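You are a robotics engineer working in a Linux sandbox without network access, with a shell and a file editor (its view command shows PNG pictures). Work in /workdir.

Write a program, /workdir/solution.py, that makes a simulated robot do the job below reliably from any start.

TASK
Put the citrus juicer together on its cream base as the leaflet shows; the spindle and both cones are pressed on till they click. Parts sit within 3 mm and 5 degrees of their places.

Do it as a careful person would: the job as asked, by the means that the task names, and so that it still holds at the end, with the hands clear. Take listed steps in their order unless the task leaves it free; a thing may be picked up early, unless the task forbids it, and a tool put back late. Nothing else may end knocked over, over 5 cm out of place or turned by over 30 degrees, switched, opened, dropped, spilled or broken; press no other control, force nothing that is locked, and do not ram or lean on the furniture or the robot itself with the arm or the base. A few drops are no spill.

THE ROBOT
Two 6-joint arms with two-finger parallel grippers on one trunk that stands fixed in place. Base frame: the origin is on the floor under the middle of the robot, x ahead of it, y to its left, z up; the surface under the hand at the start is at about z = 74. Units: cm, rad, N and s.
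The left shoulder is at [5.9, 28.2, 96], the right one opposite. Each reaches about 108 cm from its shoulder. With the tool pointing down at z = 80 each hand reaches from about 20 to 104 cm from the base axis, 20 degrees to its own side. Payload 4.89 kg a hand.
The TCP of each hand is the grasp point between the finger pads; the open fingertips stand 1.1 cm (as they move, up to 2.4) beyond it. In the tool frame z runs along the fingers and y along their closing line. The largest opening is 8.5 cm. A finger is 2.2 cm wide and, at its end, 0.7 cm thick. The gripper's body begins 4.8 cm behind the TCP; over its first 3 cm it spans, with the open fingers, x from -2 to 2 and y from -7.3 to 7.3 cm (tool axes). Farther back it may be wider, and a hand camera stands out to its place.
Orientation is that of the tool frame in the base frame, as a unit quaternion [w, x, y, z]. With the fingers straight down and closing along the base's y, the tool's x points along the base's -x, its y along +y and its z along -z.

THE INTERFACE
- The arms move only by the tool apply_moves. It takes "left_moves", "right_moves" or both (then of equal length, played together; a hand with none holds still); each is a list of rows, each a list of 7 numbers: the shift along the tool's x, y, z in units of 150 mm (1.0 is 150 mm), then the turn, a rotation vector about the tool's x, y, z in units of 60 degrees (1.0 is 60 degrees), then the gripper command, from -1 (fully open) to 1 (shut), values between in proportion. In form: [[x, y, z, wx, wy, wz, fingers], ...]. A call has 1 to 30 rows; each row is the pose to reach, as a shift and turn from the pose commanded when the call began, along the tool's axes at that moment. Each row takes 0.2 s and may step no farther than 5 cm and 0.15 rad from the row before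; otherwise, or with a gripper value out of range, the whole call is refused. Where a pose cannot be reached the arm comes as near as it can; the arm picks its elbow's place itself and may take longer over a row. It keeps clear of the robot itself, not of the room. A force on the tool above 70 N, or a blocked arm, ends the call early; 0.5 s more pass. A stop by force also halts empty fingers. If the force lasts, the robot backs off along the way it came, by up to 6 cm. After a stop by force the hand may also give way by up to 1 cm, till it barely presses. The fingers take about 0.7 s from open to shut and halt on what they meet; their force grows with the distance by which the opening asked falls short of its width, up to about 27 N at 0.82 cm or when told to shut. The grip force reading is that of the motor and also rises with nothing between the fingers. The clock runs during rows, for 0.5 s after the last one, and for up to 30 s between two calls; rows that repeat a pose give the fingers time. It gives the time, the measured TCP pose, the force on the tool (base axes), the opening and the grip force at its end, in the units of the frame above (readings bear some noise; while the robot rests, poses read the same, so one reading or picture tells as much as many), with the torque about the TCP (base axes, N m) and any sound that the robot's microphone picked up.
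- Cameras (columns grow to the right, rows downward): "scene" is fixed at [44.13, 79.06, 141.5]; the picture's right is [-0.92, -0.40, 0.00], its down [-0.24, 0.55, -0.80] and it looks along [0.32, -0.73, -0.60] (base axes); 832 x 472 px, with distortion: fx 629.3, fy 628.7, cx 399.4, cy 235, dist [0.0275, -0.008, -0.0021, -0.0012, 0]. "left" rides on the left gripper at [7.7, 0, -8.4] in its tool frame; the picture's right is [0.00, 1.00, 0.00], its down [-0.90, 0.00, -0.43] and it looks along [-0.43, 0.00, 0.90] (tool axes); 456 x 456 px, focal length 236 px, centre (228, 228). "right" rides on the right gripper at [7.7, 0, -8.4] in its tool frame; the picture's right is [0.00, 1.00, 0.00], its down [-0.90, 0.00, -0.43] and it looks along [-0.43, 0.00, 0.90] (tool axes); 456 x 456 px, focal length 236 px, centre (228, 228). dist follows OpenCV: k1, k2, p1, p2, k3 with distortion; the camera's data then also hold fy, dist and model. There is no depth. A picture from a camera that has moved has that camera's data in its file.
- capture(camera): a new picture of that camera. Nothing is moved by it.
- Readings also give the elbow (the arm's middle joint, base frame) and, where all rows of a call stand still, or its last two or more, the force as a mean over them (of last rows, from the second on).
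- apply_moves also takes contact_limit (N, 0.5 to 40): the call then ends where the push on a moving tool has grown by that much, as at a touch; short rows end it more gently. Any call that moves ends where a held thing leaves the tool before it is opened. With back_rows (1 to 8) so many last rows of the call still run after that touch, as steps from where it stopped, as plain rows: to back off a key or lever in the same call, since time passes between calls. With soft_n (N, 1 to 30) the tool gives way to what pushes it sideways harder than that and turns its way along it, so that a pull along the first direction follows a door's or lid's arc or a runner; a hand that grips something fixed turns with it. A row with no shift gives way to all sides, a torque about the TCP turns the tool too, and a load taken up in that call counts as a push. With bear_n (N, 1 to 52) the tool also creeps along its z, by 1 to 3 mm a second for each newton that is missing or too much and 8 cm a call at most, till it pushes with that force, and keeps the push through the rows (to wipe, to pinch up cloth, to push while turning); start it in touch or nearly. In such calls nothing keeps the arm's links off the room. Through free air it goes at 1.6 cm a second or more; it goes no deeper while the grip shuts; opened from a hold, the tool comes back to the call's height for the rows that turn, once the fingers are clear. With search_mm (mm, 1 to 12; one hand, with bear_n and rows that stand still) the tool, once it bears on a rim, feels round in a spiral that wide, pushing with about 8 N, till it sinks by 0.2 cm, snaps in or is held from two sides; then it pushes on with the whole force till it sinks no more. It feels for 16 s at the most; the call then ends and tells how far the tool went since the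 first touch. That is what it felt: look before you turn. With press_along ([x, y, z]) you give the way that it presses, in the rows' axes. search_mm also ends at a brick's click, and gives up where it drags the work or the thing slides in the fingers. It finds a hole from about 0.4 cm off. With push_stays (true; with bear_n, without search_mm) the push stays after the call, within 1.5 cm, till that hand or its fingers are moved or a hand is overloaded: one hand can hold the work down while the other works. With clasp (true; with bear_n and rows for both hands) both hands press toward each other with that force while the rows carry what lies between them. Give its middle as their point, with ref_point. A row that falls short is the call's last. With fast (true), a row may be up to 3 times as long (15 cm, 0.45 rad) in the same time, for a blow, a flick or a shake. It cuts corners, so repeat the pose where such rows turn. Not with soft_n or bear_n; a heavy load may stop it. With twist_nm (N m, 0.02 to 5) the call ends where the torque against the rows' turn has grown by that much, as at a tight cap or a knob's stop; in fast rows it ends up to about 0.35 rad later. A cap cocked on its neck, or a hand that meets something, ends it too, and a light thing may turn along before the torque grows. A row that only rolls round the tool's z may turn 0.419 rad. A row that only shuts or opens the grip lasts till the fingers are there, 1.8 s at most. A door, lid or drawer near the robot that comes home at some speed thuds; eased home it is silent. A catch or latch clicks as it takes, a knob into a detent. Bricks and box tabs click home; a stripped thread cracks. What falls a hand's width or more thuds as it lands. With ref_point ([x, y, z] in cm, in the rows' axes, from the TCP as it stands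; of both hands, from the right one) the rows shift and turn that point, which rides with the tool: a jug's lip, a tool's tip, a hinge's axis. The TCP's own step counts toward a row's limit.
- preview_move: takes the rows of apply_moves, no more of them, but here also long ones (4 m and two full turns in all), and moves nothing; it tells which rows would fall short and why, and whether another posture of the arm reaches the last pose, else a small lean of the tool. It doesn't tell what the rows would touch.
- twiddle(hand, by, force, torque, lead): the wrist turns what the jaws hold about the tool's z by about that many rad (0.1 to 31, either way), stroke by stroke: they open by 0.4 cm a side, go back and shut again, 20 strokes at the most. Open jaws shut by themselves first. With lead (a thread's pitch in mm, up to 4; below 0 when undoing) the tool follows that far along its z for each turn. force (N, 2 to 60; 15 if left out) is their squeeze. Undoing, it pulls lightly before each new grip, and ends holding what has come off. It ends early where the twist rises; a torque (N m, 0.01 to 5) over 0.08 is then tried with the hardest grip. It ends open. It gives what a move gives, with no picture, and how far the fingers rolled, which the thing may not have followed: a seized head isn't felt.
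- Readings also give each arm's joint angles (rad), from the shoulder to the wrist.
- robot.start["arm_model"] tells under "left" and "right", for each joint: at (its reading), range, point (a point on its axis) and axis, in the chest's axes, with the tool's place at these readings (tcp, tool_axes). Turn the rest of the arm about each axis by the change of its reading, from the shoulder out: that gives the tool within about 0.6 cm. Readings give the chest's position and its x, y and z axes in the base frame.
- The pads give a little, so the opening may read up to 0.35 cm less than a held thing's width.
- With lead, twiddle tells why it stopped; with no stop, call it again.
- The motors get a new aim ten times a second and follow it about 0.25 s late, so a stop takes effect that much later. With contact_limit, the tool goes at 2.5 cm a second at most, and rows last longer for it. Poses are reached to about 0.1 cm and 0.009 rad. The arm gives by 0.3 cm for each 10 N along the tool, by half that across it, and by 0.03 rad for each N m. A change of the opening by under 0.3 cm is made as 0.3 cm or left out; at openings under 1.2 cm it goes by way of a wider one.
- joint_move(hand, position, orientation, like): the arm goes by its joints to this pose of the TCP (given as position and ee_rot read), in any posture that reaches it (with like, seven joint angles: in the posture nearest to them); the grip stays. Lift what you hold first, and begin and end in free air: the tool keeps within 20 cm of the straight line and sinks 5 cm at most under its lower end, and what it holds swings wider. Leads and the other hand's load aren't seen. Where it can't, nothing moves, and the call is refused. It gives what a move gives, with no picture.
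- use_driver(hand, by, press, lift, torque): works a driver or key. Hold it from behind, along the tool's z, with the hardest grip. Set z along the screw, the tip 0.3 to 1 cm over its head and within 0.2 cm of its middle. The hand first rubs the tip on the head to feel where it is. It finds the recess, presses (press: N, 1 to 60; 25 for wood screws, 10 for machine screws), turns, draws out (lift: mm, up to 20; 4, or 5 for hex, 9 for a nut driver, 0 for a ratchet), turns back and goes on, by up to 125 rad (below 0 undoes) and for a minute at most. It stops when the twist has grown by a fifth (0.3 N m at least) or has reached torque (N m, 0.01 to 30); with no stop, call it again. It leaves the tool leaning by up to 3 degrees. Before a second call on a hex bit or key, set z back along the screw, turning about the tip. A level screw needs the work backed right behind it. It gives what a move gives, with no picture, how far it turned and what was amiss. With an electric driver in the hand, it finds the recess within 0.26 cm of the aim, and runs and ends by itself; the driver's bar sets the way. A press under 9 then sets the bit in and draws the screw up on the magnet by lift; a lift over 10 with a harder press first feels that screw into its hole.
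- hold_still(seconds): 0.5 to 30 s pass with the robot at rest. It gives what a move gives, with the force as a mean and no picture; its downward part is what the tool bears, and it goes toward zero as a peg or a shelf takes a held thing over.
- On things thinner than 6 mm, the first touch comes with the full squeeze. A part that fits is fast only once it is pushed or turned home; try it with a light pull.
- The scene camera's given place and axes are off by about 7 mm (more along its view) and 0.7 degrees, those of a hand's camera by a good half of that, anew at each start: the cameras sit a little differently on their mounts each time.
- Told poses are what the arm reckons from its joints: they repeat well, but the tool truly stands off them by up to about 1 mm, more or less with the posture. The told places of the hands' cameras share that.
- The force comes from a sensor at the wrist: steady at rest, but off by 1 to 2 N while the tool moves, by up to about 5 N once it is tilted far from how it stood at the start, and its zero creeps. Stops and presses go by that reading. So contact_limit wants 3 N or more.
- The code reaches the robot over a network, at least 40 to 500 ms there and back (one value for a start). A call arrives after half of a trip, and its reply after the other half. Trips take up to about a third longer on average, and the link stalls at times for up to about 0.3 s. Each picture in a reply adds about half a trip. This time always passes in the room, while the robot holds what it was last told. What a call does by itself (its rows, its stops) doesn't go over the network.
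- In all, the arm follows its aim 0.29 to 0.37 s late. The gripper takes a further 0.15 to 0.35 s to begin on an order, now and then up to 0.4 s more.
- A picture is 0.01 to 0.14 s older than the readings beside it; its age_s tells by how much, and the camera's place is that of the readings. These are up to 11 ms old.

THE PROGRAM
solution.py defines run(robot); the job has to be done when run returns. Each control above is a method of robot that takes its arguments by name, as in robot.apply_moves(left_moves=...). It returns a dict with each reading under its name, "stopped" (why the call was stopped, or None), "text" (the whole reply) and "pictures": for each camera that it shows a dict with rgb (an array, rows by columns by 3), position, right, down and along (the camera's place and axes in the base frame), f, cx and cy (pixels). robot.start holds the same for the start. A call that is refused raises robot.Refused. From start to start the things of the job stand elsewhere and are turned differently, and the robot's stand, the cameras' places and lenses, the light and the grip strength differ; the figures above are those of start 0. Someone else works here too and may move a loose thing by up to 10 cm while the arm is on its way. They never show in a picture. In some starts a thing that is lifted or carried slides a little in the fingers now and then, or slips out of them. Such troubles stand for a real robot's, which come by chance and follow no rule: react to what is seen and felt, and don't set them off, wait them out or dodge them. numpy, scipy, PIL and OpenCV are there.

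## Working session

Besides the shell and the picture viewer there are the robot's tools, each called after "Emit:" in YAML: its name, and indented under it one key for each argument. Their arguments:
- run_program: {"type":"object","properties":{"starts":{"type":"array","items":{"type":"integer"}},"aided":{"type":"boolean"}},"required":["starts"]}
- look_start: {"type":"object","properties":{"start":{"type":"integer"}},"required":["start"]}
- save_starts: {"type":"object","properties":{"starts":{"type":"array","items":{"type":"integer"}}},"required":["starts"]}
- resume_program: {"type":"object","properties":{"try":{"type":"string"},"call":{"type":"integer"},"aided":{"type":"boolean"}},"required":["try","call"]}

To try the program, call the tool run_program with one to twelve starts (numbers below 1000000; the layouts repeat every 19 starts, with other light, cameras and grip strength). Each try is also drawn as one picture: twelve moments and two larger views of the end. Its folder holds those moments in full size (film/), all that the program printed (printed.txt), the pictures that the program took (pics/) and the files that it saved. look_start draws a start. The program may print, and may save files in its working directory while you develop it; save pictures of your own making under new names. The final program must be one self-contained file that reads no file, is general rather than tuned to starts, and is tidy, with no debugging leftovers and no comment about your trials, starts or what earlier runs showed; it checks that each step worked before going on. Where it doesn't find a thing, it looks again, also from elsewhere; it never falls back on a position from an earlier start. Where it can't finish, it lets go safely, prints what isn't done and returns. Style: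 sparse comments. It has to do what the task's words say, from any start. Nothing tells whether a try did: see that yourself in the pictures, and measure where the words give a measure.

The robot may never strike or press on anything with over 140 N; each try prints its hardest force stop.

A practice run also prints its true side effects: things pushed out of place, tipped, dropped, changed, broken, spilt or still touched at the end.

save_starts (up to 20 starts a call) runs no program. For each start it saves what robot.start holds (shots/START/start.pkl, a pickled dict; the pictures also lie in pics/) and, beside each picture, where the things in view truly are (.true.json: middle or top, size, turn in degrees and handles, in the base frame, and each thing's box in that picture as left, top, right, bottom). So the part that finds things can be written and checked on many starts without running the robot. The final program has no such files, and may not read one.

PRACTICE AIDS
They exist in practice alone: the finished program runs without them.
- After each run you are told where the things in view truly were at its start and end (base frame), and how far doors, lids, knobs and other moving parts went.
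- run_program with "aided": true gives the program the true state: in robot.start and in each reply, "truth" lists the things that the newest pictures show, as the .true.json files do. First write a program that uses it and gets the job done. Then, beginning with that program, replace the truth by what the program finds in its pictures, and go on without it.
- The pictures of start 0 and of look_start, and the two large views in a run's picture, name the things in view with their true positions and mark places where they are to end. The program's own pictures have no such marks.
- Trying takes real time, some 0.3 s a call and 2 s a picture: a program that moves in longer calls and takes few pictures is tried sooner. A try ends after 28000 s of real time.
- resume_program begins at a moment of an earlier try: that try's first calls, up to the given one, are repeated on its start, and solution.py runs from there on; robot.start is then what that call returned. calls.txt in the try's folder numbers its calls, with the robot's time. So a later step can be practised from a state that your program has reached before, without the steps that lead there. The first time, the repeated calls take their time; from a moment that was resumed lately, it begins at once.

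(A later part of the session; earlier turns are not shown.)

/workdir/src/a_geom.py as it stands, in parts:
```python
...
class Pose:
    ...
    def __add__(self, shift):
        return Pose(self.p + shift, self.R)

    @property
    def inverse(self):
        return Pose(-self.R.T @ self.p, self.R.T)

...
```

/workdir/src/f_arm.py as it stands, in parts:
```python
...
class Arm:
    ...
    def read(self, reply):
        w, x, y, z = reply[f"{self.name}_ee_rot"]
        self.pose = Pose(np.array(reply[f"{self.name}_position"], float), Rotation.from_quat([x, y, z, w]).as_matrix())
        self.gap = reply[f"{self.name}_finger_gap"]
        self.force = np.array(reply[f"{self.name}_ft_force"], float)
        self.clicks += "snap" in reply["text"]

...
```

```bash
cd /workdir && cat src/h_job.py src/z_dev.py build.sh
```

```text
FEELERS = np.vstack([np.zeros(3), 0.11 * circle(np.arange(0, 360, 60)), 0.24 * circle(np.arange(15, 360, 30))])


@dataclass
class Load:
    name: str
    arm: Arm
    held: Pose  # the part in the tool's frame
    origin: Pose  # where it was taken from


class Job:
    def __init__(self, robot):
        self.arms = [Arm(robot, "left"), Arm(robot, "right")]
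        self.room = Room()
        self.load = None
        self.clicked = set()

    # Moving about

    def travel(self, arm, goal):
        for other in self.arms:
            if other is not arm and np.linalg.norm(other.pose.p - other.rest.p) > 2:
                self.follow(other, other.rest)
        self.follow(arm, goal)

    def follow(self, arm, goal):
        balls, without, step = hand_balls(arm.gap), (), 4.0
        if self.load and self.load.arm is arm:
            name = self.load.name
            points = SHAPES[name].cloud()
            if name == "jug":
                points = np.vstack([points] + [place @ SHAPES["handle"].cloud() for place in HANDLE_PLACES])
            balls = np.vstack([balls, np.pad(self.load.held @ points, ((0, 0), (0, 1)))])
            without, step = (name,), 2.5
        for pose in self.room.route(arm, goal, balls, without):
            if len(arm.between(arm.pose, pose, 0.3)) > 1:
                arm.go(pose, step)

    # Finding things

    def survey(self):
        self.arms[1].go(self.arms[1].rest)
        views = []
        for arm in self.arms:
            views += self.calibrate(arm)
            arm.go(arm.pose + (104 - arm.pose.p[2]) * UP + 8 * unit(level(arm.shoulder - arm.pose.p)))
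            arm.go(arm.rest)
        for name in sorted(ORDER, key=lambda name: -PARTS[name].contrast):
            self.notice(views, name)
        for name in ORDER:
            if name not in self.room.poses:
                self.find(name)
        self.room.map_counter(views)

    def calibrate(self, arm):
        """Looks over the counter, then at the base from all sides to learn how the camera sits."""
        for _ in range(4):
            views = []
            for pose in arm.viewpoints():
                arm.go(pose)
                views.append(arm.look())
            base = spot(views, "base", [])
            if base is None:
                continue
            close = [max(views, key=lambda view: support(view, SHAPES["base"], base)[1])]
            for roll, lean, height in ((0, 0, 27), (-100, 0, 17), (0, 20, 17), (60, 0, 15), (135, 0, 24)):
                yaw = heading(base.p - arm.shoulder) + roll * arm.side
                arm.go(arm.leaning(Pose(base.p + height * UP, pointing(yaw)), lean))
                close.append(arm.look())
            result = calibrate(close, base)
            if result:
                arm.mount, self.room.poses["base"] = result
                for view in views:
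                    view.mount = arm.mount
                return views
        raise Unfinished("the base is not to be found")

    def notice(self, views, name, lying=False):
        """Enters the part's pose if these views show it on the counter."""
        room = self.room
        pose = spot(views, name, room.solids((name, "block") if name == "spindle" else (name,)), lying)
        if pose is None:
            return False
        if name == "jug":
            pose = upright(*pose.p, handle_heading(views, pose))
        if name == "spindle" and pose.tilt < 45:
            room.poses["block"] = pose @ IN_BLOCK.inverse
        room.poses[name] = pose
        return True

    def find(self, name):
        last = self.room.poses.pop(name, self.room.poses["base"])
        for arm in sorted(self.arms, key=lambda arm: np.linalg.norm(arm.shoulder - last.p)):
            views = []
            for pose in sorted(arm.viewpoints(), key=lambda pose: np.linalg.norm(pose.p + [4, 0, 0] - last.p)):
                self.travel(arm, pose)
                views.append(arm.look())
                if len(views) > 1 and self.notice(views[-2:], name, lying=True):
                    return
        raise Unfinished(f"the {name} is not to be found")

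    def sight(self, arm, name):
        """Measures a loose part from close by."""
        view, guess, cover = arm.look(), self.room.poses[name], self.room.solids((name,))
        if guess.tilt > 45:
            guess = search(view, SHAPES[name], guess, middle(name, guess), [1, 1, 0, 0, 0, 0.2], cover)
            guess = refine_lying(view, name, guess, cover)
            pose = guess if support(view, SHAPES[name], guess, cover)[0] > 0.8 * PARTS[name].contrast else None
        else:
            tilt, spin = 0.02 * (name == "spindle"), 0.1 * (name == "paddle")
            pose = track(view, name, guess, [1, 1, 0, 0, 0, spin], [0.7, 0.7, 0.05, tilt, tilt, spin], cover)
        if pose is None:
            raise Mishap("it is not where it was")
        self.room.poses[name] = pose

    def sight_stack(self, view, spread):
        room = self.room
        shape, base, cover = room.stack_shape(), room.poses["base"], room.solids(room.stack)
        pose = search(view, shape, base, base, [spread, spread, 0, 0, 0, 0], cover)
        pose = refine(view, shape, pose, base, [spread, spread, 0, 0, 0, 0], cover, base)
        room.move_stack(pose)

    # Handling

    def pick(self, name, plan):
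        arm, part, poses = plan.arm, PARTS[name], self.room.poses
        arm.grip(part.width + OPENING)
        clear = rise(name, poses[name], poses[name] @ plan.grasp) * UP
        self.travel(arm, poses[name] @ plan.grasp + clear + 3 * UP)
        self.sight(arm, name)
        arm.go(poses[name] @ plan.grasp + clear)
        self.sight(arm, name)
        arm.go(poses[name] @ plan.grasp + clear)
        arm.go(poses[name] @ plan.grasp, 0.5, contact_limit=5)
        self.sight(arm, name)
        if np.linalg.norm((poses[name] @ plan.grasp).p - arm.pose.p) > 0.15:
            arm.go(poses[name] @ plan.grasp, 0.3, contact_limit=5)
        arm.grip(0)
        if not -0.4 < arm.gap - part.width < (0.4 if poses[name].tilt < 45 else 1.4):
            raise Mishap("the grip missed")
        held = arm.pose.inverse @ poses[name]
        self.load = Load(name, arm, held + [0, -(held @ (part.tips * UP))[1], 0], poses[name])
        arm.go(arm.pose + self.room.headroom(poses[name]) * UP, 1.0)

    def bring(self, target):
        """Carries the load over the target and measures how it sits in the hand."""
        load, room = self.load, self.room
        self.travel(load.arm, target @ load.held.inverse + room.headroom(target) * UP)
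        view, tool = load.arm.look(), load.arm.pose
        pads = tool @ upright(0, 0, fingertip(load.arm.gap) - 0.8)
        pose = track(view, load.name, tool @ load.held, [0.5, 0, 1.0, 0, 0.1, 0],
                     [0.15, 0.05, 0.5, 0.005, 0.02, 0.03 * (load.name == "paddle")], frame=pads)
        if pose is None:
            raise Mishap("it sits badly in the hand")
        load.held, room.poses[load.name] = tool.inverse @ pose, pose
        return view

    def lower(self, target):
        """Feels the load down to the target, trying round about where it catches."""
        arm, goal = self.load.arm, target @ self.load.held.inverse
        arm.go(goal + (arm.pose.p[2] - goal.p[2]) * UP, 1.0)
        idle = arm.force
        for offset in FEELERS:
            arm.go(goal + offset + (arm.pose.p[2] - goal.p[2]) * UP)
            arm.move(goal + offset - 0.6 * UP, 0.25, contact_limit=4)
            if arm.gap < 0.7:
                raise Mishap("it slipped out of the hand")
            if arm.pose.p[2] - goal.p[2] < 0.45:
                return
            push = level(arm.force - idle)
            if np.linalg.norm(push) > 1.5:
                goal += 0.08 * unit(push)
            arm.go(arm.pose + 0.6 * UP)
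        raise Mishap("it does not go in")

    @staticmethod
    def press(arm, force, depth):
        """Pushes down little by little till something clicks, then eases off."""
        clicks, start, idle = arm.clicks, arm.pose, arm.force
        while arm.clicks == clicks and (arm.force - idle)[2] < force and start.p[2] - arm.pose.p[2] < depth:
            if arm.move(arm.pose - 0.15 * UP):
                break
        arm.move(arm.pose + 0.03 * max((arm.force - idle)[2], 0) * UP)
        return arm.clicks > clicks

    def release(self, target):
        load, self.load = self.load, None
        self.room.poses[load.name] = target
        load.arm.grip(load.arm.gap + 1.5)
        load.arm.go(load.arm.pose + (rise(load.name, target, load.arm.pose) + 1) * UP, 1.5)

    def put_on(self, name):
        """Takes the part from where it is to its seat."""
        room = self.room
        plan = plan_move(room, self.arms, name, room.seat(name))
        if plan is None:
            return self.put_aside(name)
        arm, yaw = plan.arm, heading(plan.target.R[:, 0])
        over = max(room.headroom(plan.target) + 2 - PARTS[name].tips, 3) * UP
        self.travel(arm, plan.target @ plan.grasp + over)
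        self.sight_stack(arm.look(), 1.0)
        self.pick(name, plan)
        view = self.bring(room.seat(name, yaw))
        if SHAPES[name].radius < 5:
            self.sight_stack(view, 0.3)
        self.lower(room.seat(name, yaw))
        if PARTS[name].clicks and self.press(arm, 24, 1.0):
            self.clicked.add(name)
        self.release(room.seat(name, yaw))
        self.inspect(arm, name)

    def put_aside(self, name):
        """Moves a part that is hard to take to an open place, standing it up if it lies."""
        room = self.room
        place, lying = room.free_place(name), room.poses[name].tilt
        tilts = [0] if lying < 45 else [lying] if name == "spindle" else [20, 35, lying]
        plans = (plan_move(room, self.arms, name, resting(name, place, tilt, 0)) for tilt in tilts)
        plan = next(filter(None, plans), None)
        if plan is None:
            raise Unfinished(f"the {name} cannot be taken from where it is")
        self.pick(name, plan)
        self.bring(plan.target)
        self.lower(plan.target)
        self.release(plan.target)
        if plan.target.tilt > 5:
            self.find(name)

    def push_home(self, name):
        """Presses on the top of a seated part with the closed fingertips."""
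        seat = self.room.seat(name)
        arm = min(self.arms, key=lambda arm: np.linalg.norm(arm.shoulder - seat.p))
        top = seat.p + SHAPES[name].height * UP
        axes = arm.leaning(Pose(top + 7 * UP, pointing(heading(top - arm.shoulder)))).R
        touch = Pose(top - fingertip(0) * axes[:, 2], axes)
        self.travel(arm, touch + 3.5 * UP)
        self.sight_stack(arm.look(), 0.5)
        arm.grip(0.1)
        touch += self.room.seat(name).p - seat.p
        arm.go(touch + 1.5 * UP)
        arm.move(touch - 0.6 * UP, 0.2, contact_limit=4)
        if self.press(arm, 40, 1.0):
            self.clicked.add(name)
        arm.go(touch + 3.5 * UP)
        arm.grip(6)
        self.inspect(arm, name)

    def inspect(self, arm, name):
        room = self.room
        guess, spin = room.poses[name], 0.1 * (name == "paddle")
        pose = track(arm.look(), name, guess, [0.2, 0.2, 0.5, 0, 0, spin], [0.1, 0.1, 0.4, 0.03, 0.03, spin],
                     room.solids((name,)))
        if pose is None:
            raise Mishap("it is not in its place")
        room.poses[name] = pose

    def seated(self, name):
        pose = self.room.poses[name]
        return np.abs(pose.p - self.room.seat(name).p).max() < 0.35 and pose.tilt < 4

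    def recover(self, name):
        """Gets the hands free and finds the part again."""
        if self.load and self.load.arm.gap > 0.7:
            origin = self.load.origin
            self.follow(self.load.arm, origin @ self.load.held.inverse + self.room.headroom(origin) * UP)
            self.lower(origin)
            self.release(origin)
        self.load = None
        for arm in self.arms:
            if np.linalg.norm(arm.pose.p - arm.rest.p) > 2:
                arm.grip(PARTS[name].width + OPENING)
                arm.move(arm.leaning(arm.pose + 5 * UP), 1.5)
        self.find(name)

    def install(self, name):
        room = self.room
        for _ in range(10):
            try:
                if not self.seated(name):
                    self.put_on(name)
                elif PARTS[name].clicks and name not in self.clicked:
                    self.push_home(name)
                else:
                    pose = room.poses[name]
                    room.poses[name] = upright(*pose.p[:2], room.seat(name).p[2], heading(pose.R[:, 0]))
                    room.stack.append(name)
                    return
            except Mishap as mishap:
                print(f"{name}: {mishap}")
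                self.recover(name)
        raise Unfinished(f"the {name} would not go on")

    def fetch_awkward(self):
        """Brings forward the parts that the growing stack would bar the way to."""
        room = self.room
        for name in ("small cone", "large cone"):
            for _ in range(6):
                plan = plan_move(room.before(name), self.arms, name, room.seat(name))
                if plan and plan.cost < 30:
                    break
                try:
                    self.put_aside(name)
                except Mishap as mishap:
                    print(f"{name}: {mishap}")
                    self.recover(name)


def run(robot):
    job = Job(robot)
    try:
        job.survey()
        job.fetch_awkward()
        for name in ORDER:
            job.install(name)
    except (Unfinished, Mishap) as trouble:
        print(f"Stopped: {trouble}")
    for arm in job.arms:
        job.follow(arm, arm.rest)


# ---- dev only
import pickle, sys, traceback
NAME={'juicer base':'base','juice jug':'jug','fine sieve':'sieve','pulp basket':'basket','pulp paddle':'paddle','dome lid':'lid','drive spindle':'spindle','small cone':'small cone','large cone':'large cone','spindle block':'block'}
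class Spy:
    def __init__(s,r): s.r=r; s.start=r.start; s.T={}; s.log=[]; s.n=0; s.job=None; s.note(r.start,'start',{})
    def note(s,o,n,k):
        for t in o.get('truth',None) or []:
            if t['name'] in NAME: s.T[NAME[t['name']]]=t
        f=sys._getframe(); st=[]; part=None
        while f:
            st.append(f.f_code.co_name)
            if f.f_code.co_name in('install','fetch_awkward'): part=f.f_locals.get('name')
            f=f.f_back
        e={k_:v for k_,v in o.items() if k_ not in('truth','arm_model') and (k_!='pictures' or n=='capture')}
        e.update(call=n,n=s.n,args={a:b for a,b in k.items() if not a.endswith('moves')},T=dict(s.T),stack=[x for x in st[2:st.index('run') if 'run' in st else 2]],part=part)
        if s.job: e['poses']={a:(b.p.copy(),b.R.copy()) for a,b in s.job.room.poses.items()}; e['mounts']={a.name:a.mount for a in s.job.arms}; e['seated']=list(s.job.room.stack); l=s.job.load; e['load']=l and (l.name,l.held.p,l.held.R,l.arm.name,l.origin.p,l.origin.R)
        s.log.append(e); s.n+=1
    def __getattr__(s,n):
        def f(**k):
            o=getattr(s.r,n)(**k); s.note(o,n,k); return o
        return f
_run=run; _init=Job.__init__
def run(robot):
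    spy=Spy(robot)
    def init(self,r): _init(self,r); spy.job=self
    Job.__init__=init
    try: _run(spy)
    except Exception: traceback.print_exc(file=sys.stdout,limit=-4)
    finally: pickle.dump((spy.log,spy.job.room.clutter,spy.job.room.counter),open('log.pkl','wb'))
#!/bin/bash
cd /workdir
cat src/[a-y]_*.py > solution.py
[ "$1" = dev ] && cat src/z_dev.py >> solution.py
python3 -m py_compile solution.py && wc -l solution.py
```

```bash
cd /workdir && ./build.sh dev && cat tmp/dev.py tmp/trace.py tmp/acc.py && ls runs && df -h /workdir | tail -1
```

```text
1180 solution.py
import pickle,glob,numpy as np,cv2,sys,os,re
os.chdir('/workdir')
for f in sorted(glob.glob('src/[a-y]_*.py')): exec(compile(open(f).read(),f,'exec'))
np.set_printoptions(precision=2,suppress=True,linewidth=160)
NAME={'juicer base':'base','juice jug':'jug','fine sieve':'sieve','pulp basket':'basket','pulp paddle':'paddle','dome lid':'lid','drive spindle':'spindle','small cone':'small cone','large cone':'large cone','spindle block':'block'}
def tpose(t):
    c=np.array(t['centre'],float); a=circle(t['yaw'])
    if t['name']=='juice jug': c-=2.2*a
    if t['name']=='pulp paddle': c-=1.12*a
    return upright(c[0],c[1],t['foot_top_z'][0] if t['tilt']==0 else c[2]-t['size'][2]/2,t['yaw'])
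def rundir(r):
    return r if os.path.isdir(r) else sorted(glob.glob(f'runs/*_start{r}'))[-1] if '_' not in str(r) else 'runs/'+r
def load(r):
    L=pickle.load(open(rundir(str(r))+'/log.pkl','rb'))[0]
    for a,b in zip(L,L[1:]):
        for k in a:
            if k.startswith(('left_','right_')) and k not in b: b[k]=a[k]
    return L
def tool(e,h):
    w,x,y,z=e[h+'_ee_rot']; return Pose(np.array(e[h+'_position'],float),Rotation.from_quat([x,y,z,w]).as_matrix())
def view(e,m=None):
    h=e['args']['camera']; return View(e['pictures'][h],tool(e,h),e[h+'_finger_gap'],e['mounts'][h] if m is None else m)
def rgb(e): return e['pictures'][e['args']['camera']]['rgb']
def job_at(L,n):
    class R: start=L[n]
    j=Job(R); e=L[n]
    j.room.poses={k:Pose(*v) for k,v in e['poses'].items()}; j.room.stack=list(e['seated'])
    for a in j.arms: a.mount=e['mounts'][a.name]
    if e['load']: l=e['load']; j.load=Load(l[0],j.arms[l[3]=='right'],Pose(*l[1:3]),Pose(*l[4:]))
    return j
def sheet(ims,nc,name='tmp/m.png'):
    ims=list(ims)
    while len(ims)%nc: ims.append(ims[0]*0)
    cv2.imwrite(name,np.vstack([np.hstack(ims[i:i+nc]) for i in range(0,len(ims),nc)]))
def overlay(v,shape,pose,S=470,label='',marg=1.25,col=(0,0,255),rgb=None,cover=()):
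    X,u,_=outline(v,shape,pose,cover); ok=v.sees(u)
    lo,hi=np.maximum(u.min(0),0),np.minimum(u.max(0),456); c=(lo+hi)/2; s=S/(max(hi-lo)*marg+8)
    Mx=np.array([[-s,0,S/2+s*c[0]],[0,-s,S/2+s*c[1]]])
    im=cv2.warpAffine(np.ascontiguousarray(rgb[...,::-1]),Mx,(S,S),flags=cv2.INTER_CUBIC)
    for p,k in zip(u@Mx[:,:2].T+Mx[:,2],ok): cv2.circle(im,tuple(int(x*16) for x in p),16,col if k else (255,0,0),-1,cv2.LINE_AA,4)
    cv2.putText(im,label,(4,14),0,0.5,(0,255,255),1); return im
def extra(e): return [l[:90] for l in e['text'].split('\n') if l and not l.startswith(('t:','left_','right_','chest','left j','right j'))]
# trace.py RUN [from to | part]
exec(open('/workdir/tmp/dev.py').read())
L=load(sys.argv[1]); a=sys.argv[2:]
for i,e in enumerate(L[1:],1):
    if a and a[0].isdigit() and not int(a[0])<=i<=int(a[1]): continue
    if a and not a[0].isdigit() and e['part']!=a[0]: continue
    h=e['args'].get('camera') or max(('left','right'),key=lambda h:np.linalg.norm(tool(e,h).p-tool(L[i-1],h).p)+abs(e[h+'_finger_gap']-L[i-1][h+'_finger_gap']))
    T=tool(e,h); t=e['T'].get(e['part'])
    print(i,h[0],'/'.join(x for x in e['stack'][::-1] if x not in('install','send','move','go','follow','<lambda>')),T.p,f"{heading(-T.R[:,0]):.0f} {180-T.tilt:.0f} g{e[h+'_finger_gap']}",np.array(e[h+'_ft_force']).round(0),t and (tpose(t).p,t['tilt']),*[x[:50] for x in extra(e) if e['call']!='capture'])
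exec(open('/workdir/tmp/dev.py').read())
for r in sys.argv[1:]:
  L=load(r); print('==',r,'mounts',*[np.r_[m[:3],np.degrees(m[3:])] for m in L[-1]['mounts'].values()])
  first=next(e for e in L if e.get('part'))
  print(' survey err',{k[:4]+k[-1]:round(float(np.linalg.norm((first['poses'][k][0]-tpose(first['T'][k]).p)[:2])),2) for k in PARTS})
  for nm in ORDER:
    s=''
    for i,e in enumerate(L[:-1]):
        if e.get('part')!=nm: continue
        n=L[i+1]
        if e['call']=='capture':
            st=e['stack'][1]; k='base' if st=='install' else nm
            if st in('sight','install','place','seated') and k in e['T']: s+=f" {st[:3]}{n['poses'][k][0]-tpose(e['T'][k]).p}"
            if st=='place': s+=f"t{Pose(*n['poses'][k]).tilt:.1f}/{e['T'][k]['tilt']}"
        elif 'lower' in e['stack'] and e['stopped']:
            h='left' if abs(e['left_position'][1]-e['poses']['base'][0][1])<20 else 'right'
            s+=f" STOP{e['T'][nm]['foot_top_z'][0]-74-PARTS[nm].seat:.1f}{np.array(e[h+'_ft_force']).round(0)}"
        if 'snap' in e['text']: s+=' SNAP'
    print(' ',nm,s)
002_start1
003_start0
004_start0
005_start0
006_start0
006_start1
007_start15
008_start19
008_start20
008_start21
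008_start23
008_start24
008_start25
008_start26
008_start27
009_start0
010_start1
010_start12
010_start14
010_start18
010_start3
010_start9
/dev/vda        252G  2.7G   79G   4% /
```

Emit:
run_program:
  starts: [0,1,3,9]
  aided: true

```text
start 0: the program ran to its end; ended at 130 s after 58 calls; force stops 0; side effects: cj large is still touched; picture: runs/011_start0/film.png
truly, at the start (base frame, cm): juicer base middle [76.0, 5.0, 78.6], turned -90.0 degrees; juice jug middle [87.1, 27.2, 77.2], turned -86.0 degrees; fine sieve middle [67.4, 24.4, 75.2], turned -112.0 degrees; pulp basket middle [78.0, -12.5, 75.7], turned -69.0 degrees; pulp paddle middle [66.9, -31.0, 75.6], turned 151.0 degrees; dome lid middle [88.5, -30.8, 79.0], turned -174.0 degrees; drive spindle middle [72.1, 40.1, 80.0], turned -83.0 degrees; small cone middle [50.1, -17.5, 75.8], turned 115.0 degrees; large cone middle [89.9, 3.3, 76.8], turned 24.0 degrees; spindle block middle [72.1, 40.1, 75.7], turned -83.0 degrees
truly, at the end (base frame, cm): juicer base middle [76.0, 5.0, 78.6], turned -90.0 degrees; juice jug middle [87.1, 27.2, 77.2], turned -86.0 degrees; fine sieve middle [67.4, 24.4, 75.2], turned -112.0 degrees; pulp basket middle [78.0, -12.5, 75.7], turned -69.0 degrees; pulp paddle middle [66.9, -31.0, 75.6], turned 151.0 degrees; dome lid middle [88.5, -30.8, 79.0], turned -174.0 degrees; drive spindle middle [72.1, 40.1, 80.0], turned -83.0 degrees; small cone middle [50.1, -17.5, 75.8], turned 115.0 degrees; large cone middle [59.9, -6.1, 78.7], turned 34.0 degrees
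Traceback (most recent call last):
  File "solution.py", line 1143, in run
    job.fetch_awkward()
    ~~~~~~~~~~~~~~~~~^^
  File "solution.py", line 1133, in fetch_awkward
    self.put_aside(name)
    ~~~~~~~~~~~~~~^^^^^^
  File "solution.py", line 1055, in put_aside
    self.lower(plan.target)
    ~~~~~~~~~~^^^^^^^^^^^^^
  File "solution.py", line 997, in lower
    arm.move(goal + offset - 0.6 * UP, 0.25, contact_limit=4)
             ~~~~~~~~~~~~~~^~~~~~~~~~
TypeError: unsupported operand type(s) for -: 'Pose' and 'float'

start 1: the program ran to its end; ended at 120 s after 58 calls; force stops 0; side effects: cj large is still touched; picture: runs/011_start1/film.png
truly, at the start (base frame, cm): juicer base middle [76.2, 11.5, 78.6], turned -89.0 degrees; juice jug middle [91.3, 42.2, 77.2], turned 82.0 degrees; fine sieve middle [73.9, 30.1, 75.2], turned -90.0 degrees; pulp basket middle [59.5, -6.1, 75.7], turned -99.0 degrees; pulp paddle middle [72.6, -34.6, 75.6], turned 16.0 degrees; dome lid middle [91.2, -11.5, 79.0], turned 27.0 degrees; drive spindle middle [59.4, 36.8, 80.0], turned -58.0 degrees; small cone middle [85.7, 25.7, 75.8], turned -22.0 degrees; large cone middle [93.2, 8.6, 76.8], turned -85.0 degrees; spindle block middle [59.4, 36.8, 75.7], turned -58.0 degrees
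truly, at the end (base frame, cm): juicer base middle [76.2, 11.5, 78.6], turned -89.0 degrees; juice jug middle [91.3, 42.2, 77.2], turned 82.0 degrees; fine sieve middle [73.9, 30.1, 75.2], turned -90.0 degrees; pulp basket middle [59.5, -6.1, 75.7], turned -99.0 degrees; pulp paddle middle [72.6, -34.6, 75.6], turned 16.0 degrees; dome lid middle [91.2, -11.5, 79.0], turned 27.0 degrees; small cone middle [85.7, 25.7, 75.8], turned -22.0 degrees; large cone middle [58.5, 19.1, 78.7], turned -55.0 degrees; spindle block middle [59.4, 36.8, 75.7], turned -58.0 degrees
Traceback (most recent call last):
  File "solution.py", line 1143, in run
    job.fetch_awkward()
    ~~~~~~~~~~~~~~~~~^^
  File "solution.py", line 1133, in fetch_awkward
    self.put_aside(name)
    ~~~~~~~~~~~~~~^^^^^^
  File "solution.py", line 1055, in put_aside
    self.lower(plan.target)
    ~~~~~~~~~~^^^^^^^^^^^^^
  File "solution.py", line 997, in lower
    arm.move(goal + offset - 0.6 * UP, 0.25, contact_limit=4)
             ~~~~~~~~~~~~~~^~~~~~~~~~
TypeError: unsupported operand type(s) for -: 'Pose' and 'float'

start 3: the program ran to its end; ended at 115 s after 58 calls; force stops 0; side effects: cj small is still touched; picture: runs/011_start3/film.png
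truly, at the start (base frame, cm): juicer base middle [81.0, 10.0, 78.6], turned -90.0 degrees; juice jug middle [94.5, 39.1, 77.2], turned 4.0 degrees; fine sieve middle [73.1, 27.3, 75.2], turned 90.0 degrees; pulp basket middle [77.8, -10.0, 75.7], turned 158.0 degrees; pulp paddle middle [71.5, -29.6, 75.6], turned 24.0 degrees; dome lid middle [98.2, -16.0, 79.0], turned -64.0 degrees; drive spindle middle [78.2, 40.9, 80.0], turned -99.0 degrees; small cone middle [100.6, 4.0, 75.8], turned 56.0 degrees; large cone middle [95.2, 24.2, 76.8], turned 170.0 degrees; spindle block middle [78.2, 40.9, 75.7], turned -99.0 degrees
truly, at the end (base frame, cm): juicer base middle [81.0, 10.0, 78.6], turned -90.0 degrees; juice jug middle [94.5, 39.1, 77.2], turned 4.0 degrees; fine sieve middle [73.1, 27.3, 75.2], turned 90.0 degrees; pulp basket middle [77.8, -10.0, 75.7], turned 158.0 degrees; pulp paddle middle [71.5, -29.6, 75.6], turned 24.0 degrees; dome lid middle [98.2, -16.0, 79.0], turned -64.0 degrees; drive spindle middle [78.2, 40.9, 80.0], turned -99.0 degrees; small cone middle [63.5, 2.4, 77.8], turned 87.0 degrees; large cone middle [95.2, 24.2, 76.8], turned 170.0 degrees; spindle block middle [78.2, 40.9, 75.7], turned -99.0 degrees
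Traceback (most recent call last):
  File "solution.py", line 1143, in run
    job.fetch_awkward()
    ~~~~~~~~~~~~~~~~~^^
  File "solution.py", line 1133, in fetch_awkward
    self.put_aside(name)
    ~~~~~~~~~~~~~~^^^^^^
  File "solution.py", line 1055, in put_aside
    self.lower(plan.target)
    ~~~~~~~~~~^^^^^^^^^^^^^
  File "solution.py", line 997, in lower
    arm.move(goal + offset - 0.6 * UP, 0.25, contact_limit=4)
             ~~~~~~~~~~~~~~^~~~~~~~~~
TypeError: unsupported operand type(s) for -: 'Pose' and 'float'

start 9: the program ran to its end; ended at 116 s after 58 calls; force stops 0; side effects: cj large is still touched; picture: runs/011_start9/film.png
truly, at the start (base frame, cm): juicer base middle [80.4, 9.6, 78.6], turned -85.0 degrees; juice jug middle [93.6, 46.2, 77.2], turned 100.0 degrees; fine sieve middle [69.1, 27.4, 75.2], turned 90.0 degrees; pulp basket middle [80.9, -10.9, 75.7], turned -98.0 degrees; pulp paddle middle [65.0, -24.7, 75.6], turned 70.0 degrees; dome lid middle [90.3, -32.3, 79.0], turned -13.0 degrees; drive spindle middle [69.7, 42.5, 80.0], turned -96.0 degrees; small cone middle [95.3, -2.1, 75.8], turned 59.0 degrees; large cone middle [102.6, 12.7, 76.8], turned -4.0 degrees; spindle block middle [69.7, 42.5, 75.7], turned -96.0 degrees
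truly, at the end (base frame, cm): juicer base middle [80.4, 9.6, 78.6], turned -85.0 degrees; juice jug middle [93.6, 46.2, 77.2], turned 100.0 degrees; fine sieve middle [69.1, 27.4, 75.2], turned 90.0 degrees; pulp basket middle [80.9, -10.9, 75.7], turned -98.0 degrees; pulp paddle middle [65.0, -24.7, 75.6], turned 70.0 degrees; dome lid middle [90.3, -32.3, 79.0], turned -13.0 degrees; drive spindle middle [69.7, 42.5, 80.0], turned -96.0 degrees; small cone middle [95.3, -2.1, 75.8], turned 59.0 degrees; large cone middle [64.6, -1.6, 78.8], turned -14.0 degrees; spindle block middle [69.7, 42.5, 75.7], turned -96.0 degrees
Traceback (most recent call last):
  File "solution.py", line 1143, in run
    job.fetch_awkward()
    ~~~~~~~~~~~~~~~~~^^
  File "solution.py", line 1133, in fetch_awkward
    self.put_aside(name)
    ~~~~~~~~~~~~~~^^^^^^
  File "solution.py", line 1055, in put_aside
    self.lower(plan.target)
    ~~~~~~~~~~^^^^^^^^^^^^^
  File "solution.py", line 997, in lower
    arm.move(goal + offset - 0.6 * UP, 0.25, contact_limit=4)
             ~~~~~~~~~~~~~~^~~~~~~~~~
TypeError: unsupported operand type(s) for -: 'Pose' and 'float'
```

```bash
cd /workdir && python3 - <<'E'
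p='src/a_geom.py'; s=open(p).read()
s=s.replace("""        return Pose(self.p + shift, self.R)
""","""        return Pose(self.p + shift, self.R)

    def __sub__(self, shift):
        return Pose(self.p - shift, self.R)
""")
open(p,'w').write(s)
E
./build.sh dev; rm -rf runs/011_*
```

```text
1183 solution.py
```

Emit:
run_program:
  starts: [0,1,3]
  aided: true

```text
start 0: the program ran to its end; ended at 388 s after 226 calls; force stops 0; side effects: none; picture: runs/012_start0/film.png
truly, at the start (base frame, cm): juicer base middle [76.0, 5.0, 78.6], turned -90.0 degrees; juice jug middle [87.1, 27.2, 77.2], turned -86.0 degrees; fine sieve middle [67.4, 24.4, 75.2], turned -112.0 degrees; pulp basket middle [78.0, -12.5, 75.7], turned -69.0 degrees; pulp paddle middle [66.9, -31.0, 75.6], turned 151.0 degrees; dome lid middle [88.5, -30.8, 79.0], turned -174.0 degrees; drive spindle middle [72.1, 40.1, 80.0], turned -83.0 degrees; small cone middle [50.1, -17.5, 75.8], turned 115.0 degrees; large cone middle [89.9, 3.3, 76.8], turned 24.0 degrees; spindle block middle [72.1, 40.1, 75.7], turned -83.0 degrees
truly, at the end (base frame, cm): juicer base middle [80.0, 12.7, 78.6], turned -21.0 degrees; juice jug middle [82.0, 11.7, 84.2], turned -27.0 degrees; fine sieve middle [67.4, 24.4, 75.2], turned -112.0 degrees; pulp basket middle [78.0, -12.5, 75.7], turned -69.0 degrees; pulp paddle middle [66.9, -31.0, 75.6], turned 151.0 degrees; dome lid middle [88.5, -30.8, 79.0], turned -174.0 degrees; drive spindle middle [78.6, 41.6, 76.6], turned -66.0 degrees; small cone middle [50.1, -17.5, 75.8], turned 115.0 degrees; large cone middle [90.5, 11.3, 76.8], turned 27.0 degrees; spindle block middle [72.0, 40.0, 75.7], turned -83.0 degrees
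large cone: it is not where it was
jug: stopped in row 3 (left hand): the held thing left the tool; the commanded pose is now the measured one
jug: stopped in row 4 (left hand): the held thing left the tool; the commanded pose is now the measured one
spindle: it does not go in
Stopped: the spindle cannot be taken from where it is

start 1: the program ran to its end; ended at 131 s after 64 calls; force stops 0; side effects: none; picture: runs/012_start1/film.png
truly, at the start (base frame, cm): juicer base middle [76.2, 11.5, 78.6], turned -89.0 degrees; juice jug middle [91.3, 42.2, 77.2], turned 82.0 degrees; fine sieve middle [73.9, 30.1, 75.2], turned -90.0 degrees; pulp basket middle [59.5, -6.1, 75.7], turned -99.0 degrees; pulp paddle middle [72.6, -34.6, 75.6], turned 16.0 degrees; dome lid middle [91.2, -11.5, 79.0], turned 27.0 degrees; drive spindle middle [59.4, 36.8, 80.0], turned -58.0 degrees; small cone middle [85.7, 25.7, 75.8], turned -22.0 degrees; large cone middle [93.2, 8.6, 76.8], turned -85.0 degrees; spindle block middle [59.4, 36.8, 75.7], turned -58.0 degrees
truly, at the end (base frame, cm): juicer base middle [76.2, 11.5, 78.6], turned -89.0 degrees; juice jug middle [91.3, 42.2, 77.2], turned 82.0 degrees; fine sieve middle [73.9, 30.1, 75.2], turned -90.0 degrees; pulp basket middle [59.5, -6.1, 75.7], turned -99.0 degrees; pulp paddle middle [72.6, -34.6, 75.6], turned 16.0 degrees; dome lid middle [91.2, -11.5, 79.0], turned 27.0 degrees; drive spindle middle [59.4, 36.8, 80.0], turned -58.0 degrees; small cone middle [85.7, 25.7, 75.8], turned -22.0 degrees; large cone middle [58.5, 19.1, 76.8], turned -56.0 degrees; spindle block middle [59.4, 36.8, 75.7], turned -58.0 degrees
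Stopped: the jug cannot be taken from where it is

start 3: the program ran to its end; ended at 506 s after 301 calls; force stops 0; side effects: none; picture: runs/012_start3/film.png
truly, at the start (base frame, cm): juicer base middle [81.0, 10.0, 78.6], turned -90.0 degrees; juice jug middle [94.5, 39.1, 77.2], turned 4.0 degrees; fine sieve middle [73.1, 27.3, 75.2], turned 90.0 degrees; pulp basket middle [77.8, -10.0, 75.7], turned 158.0 degrees; pulp paddle middle [71.5, -29.6, 75.6], turned 24.0 degrees; dome lid middle [98.2, -16.0, 79.0], turned -64.0 degrees; drive spindle middle [78.2, 40.9, 80.0], turned -99.0 degrees; small cone middle [100.6, 4.0, 75.8], turned 56.0 degrees; large cone middle [95.2, 24.2, 76.8], turned 170.0 degrees; spindle block middle [78.2, 40.9, 75.7], turned -99.0 degrees
truly, at the end (base frame, cm): juicer base middle [75.1, 8.4, 78.6], turned -89.0 degrees; juice jug middle [75.1, 6.2, 84.2], turned -90.0 degrees; fine sieve middle [75.1, 8.4, 86.7], turned 70.0 degrees; pulp basket middle [75.1, 8.5, 88.0], turned 141.0 degrees; pulp paddle middle [76.0, 8.9, 88.7], turned 29.0 degrees; dome lid middle [75.2, 8.5, 93.9], turned -45.0 degrees; large cone middle [75.1, 8.4, 93.4], turned 151.0 degrees
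```

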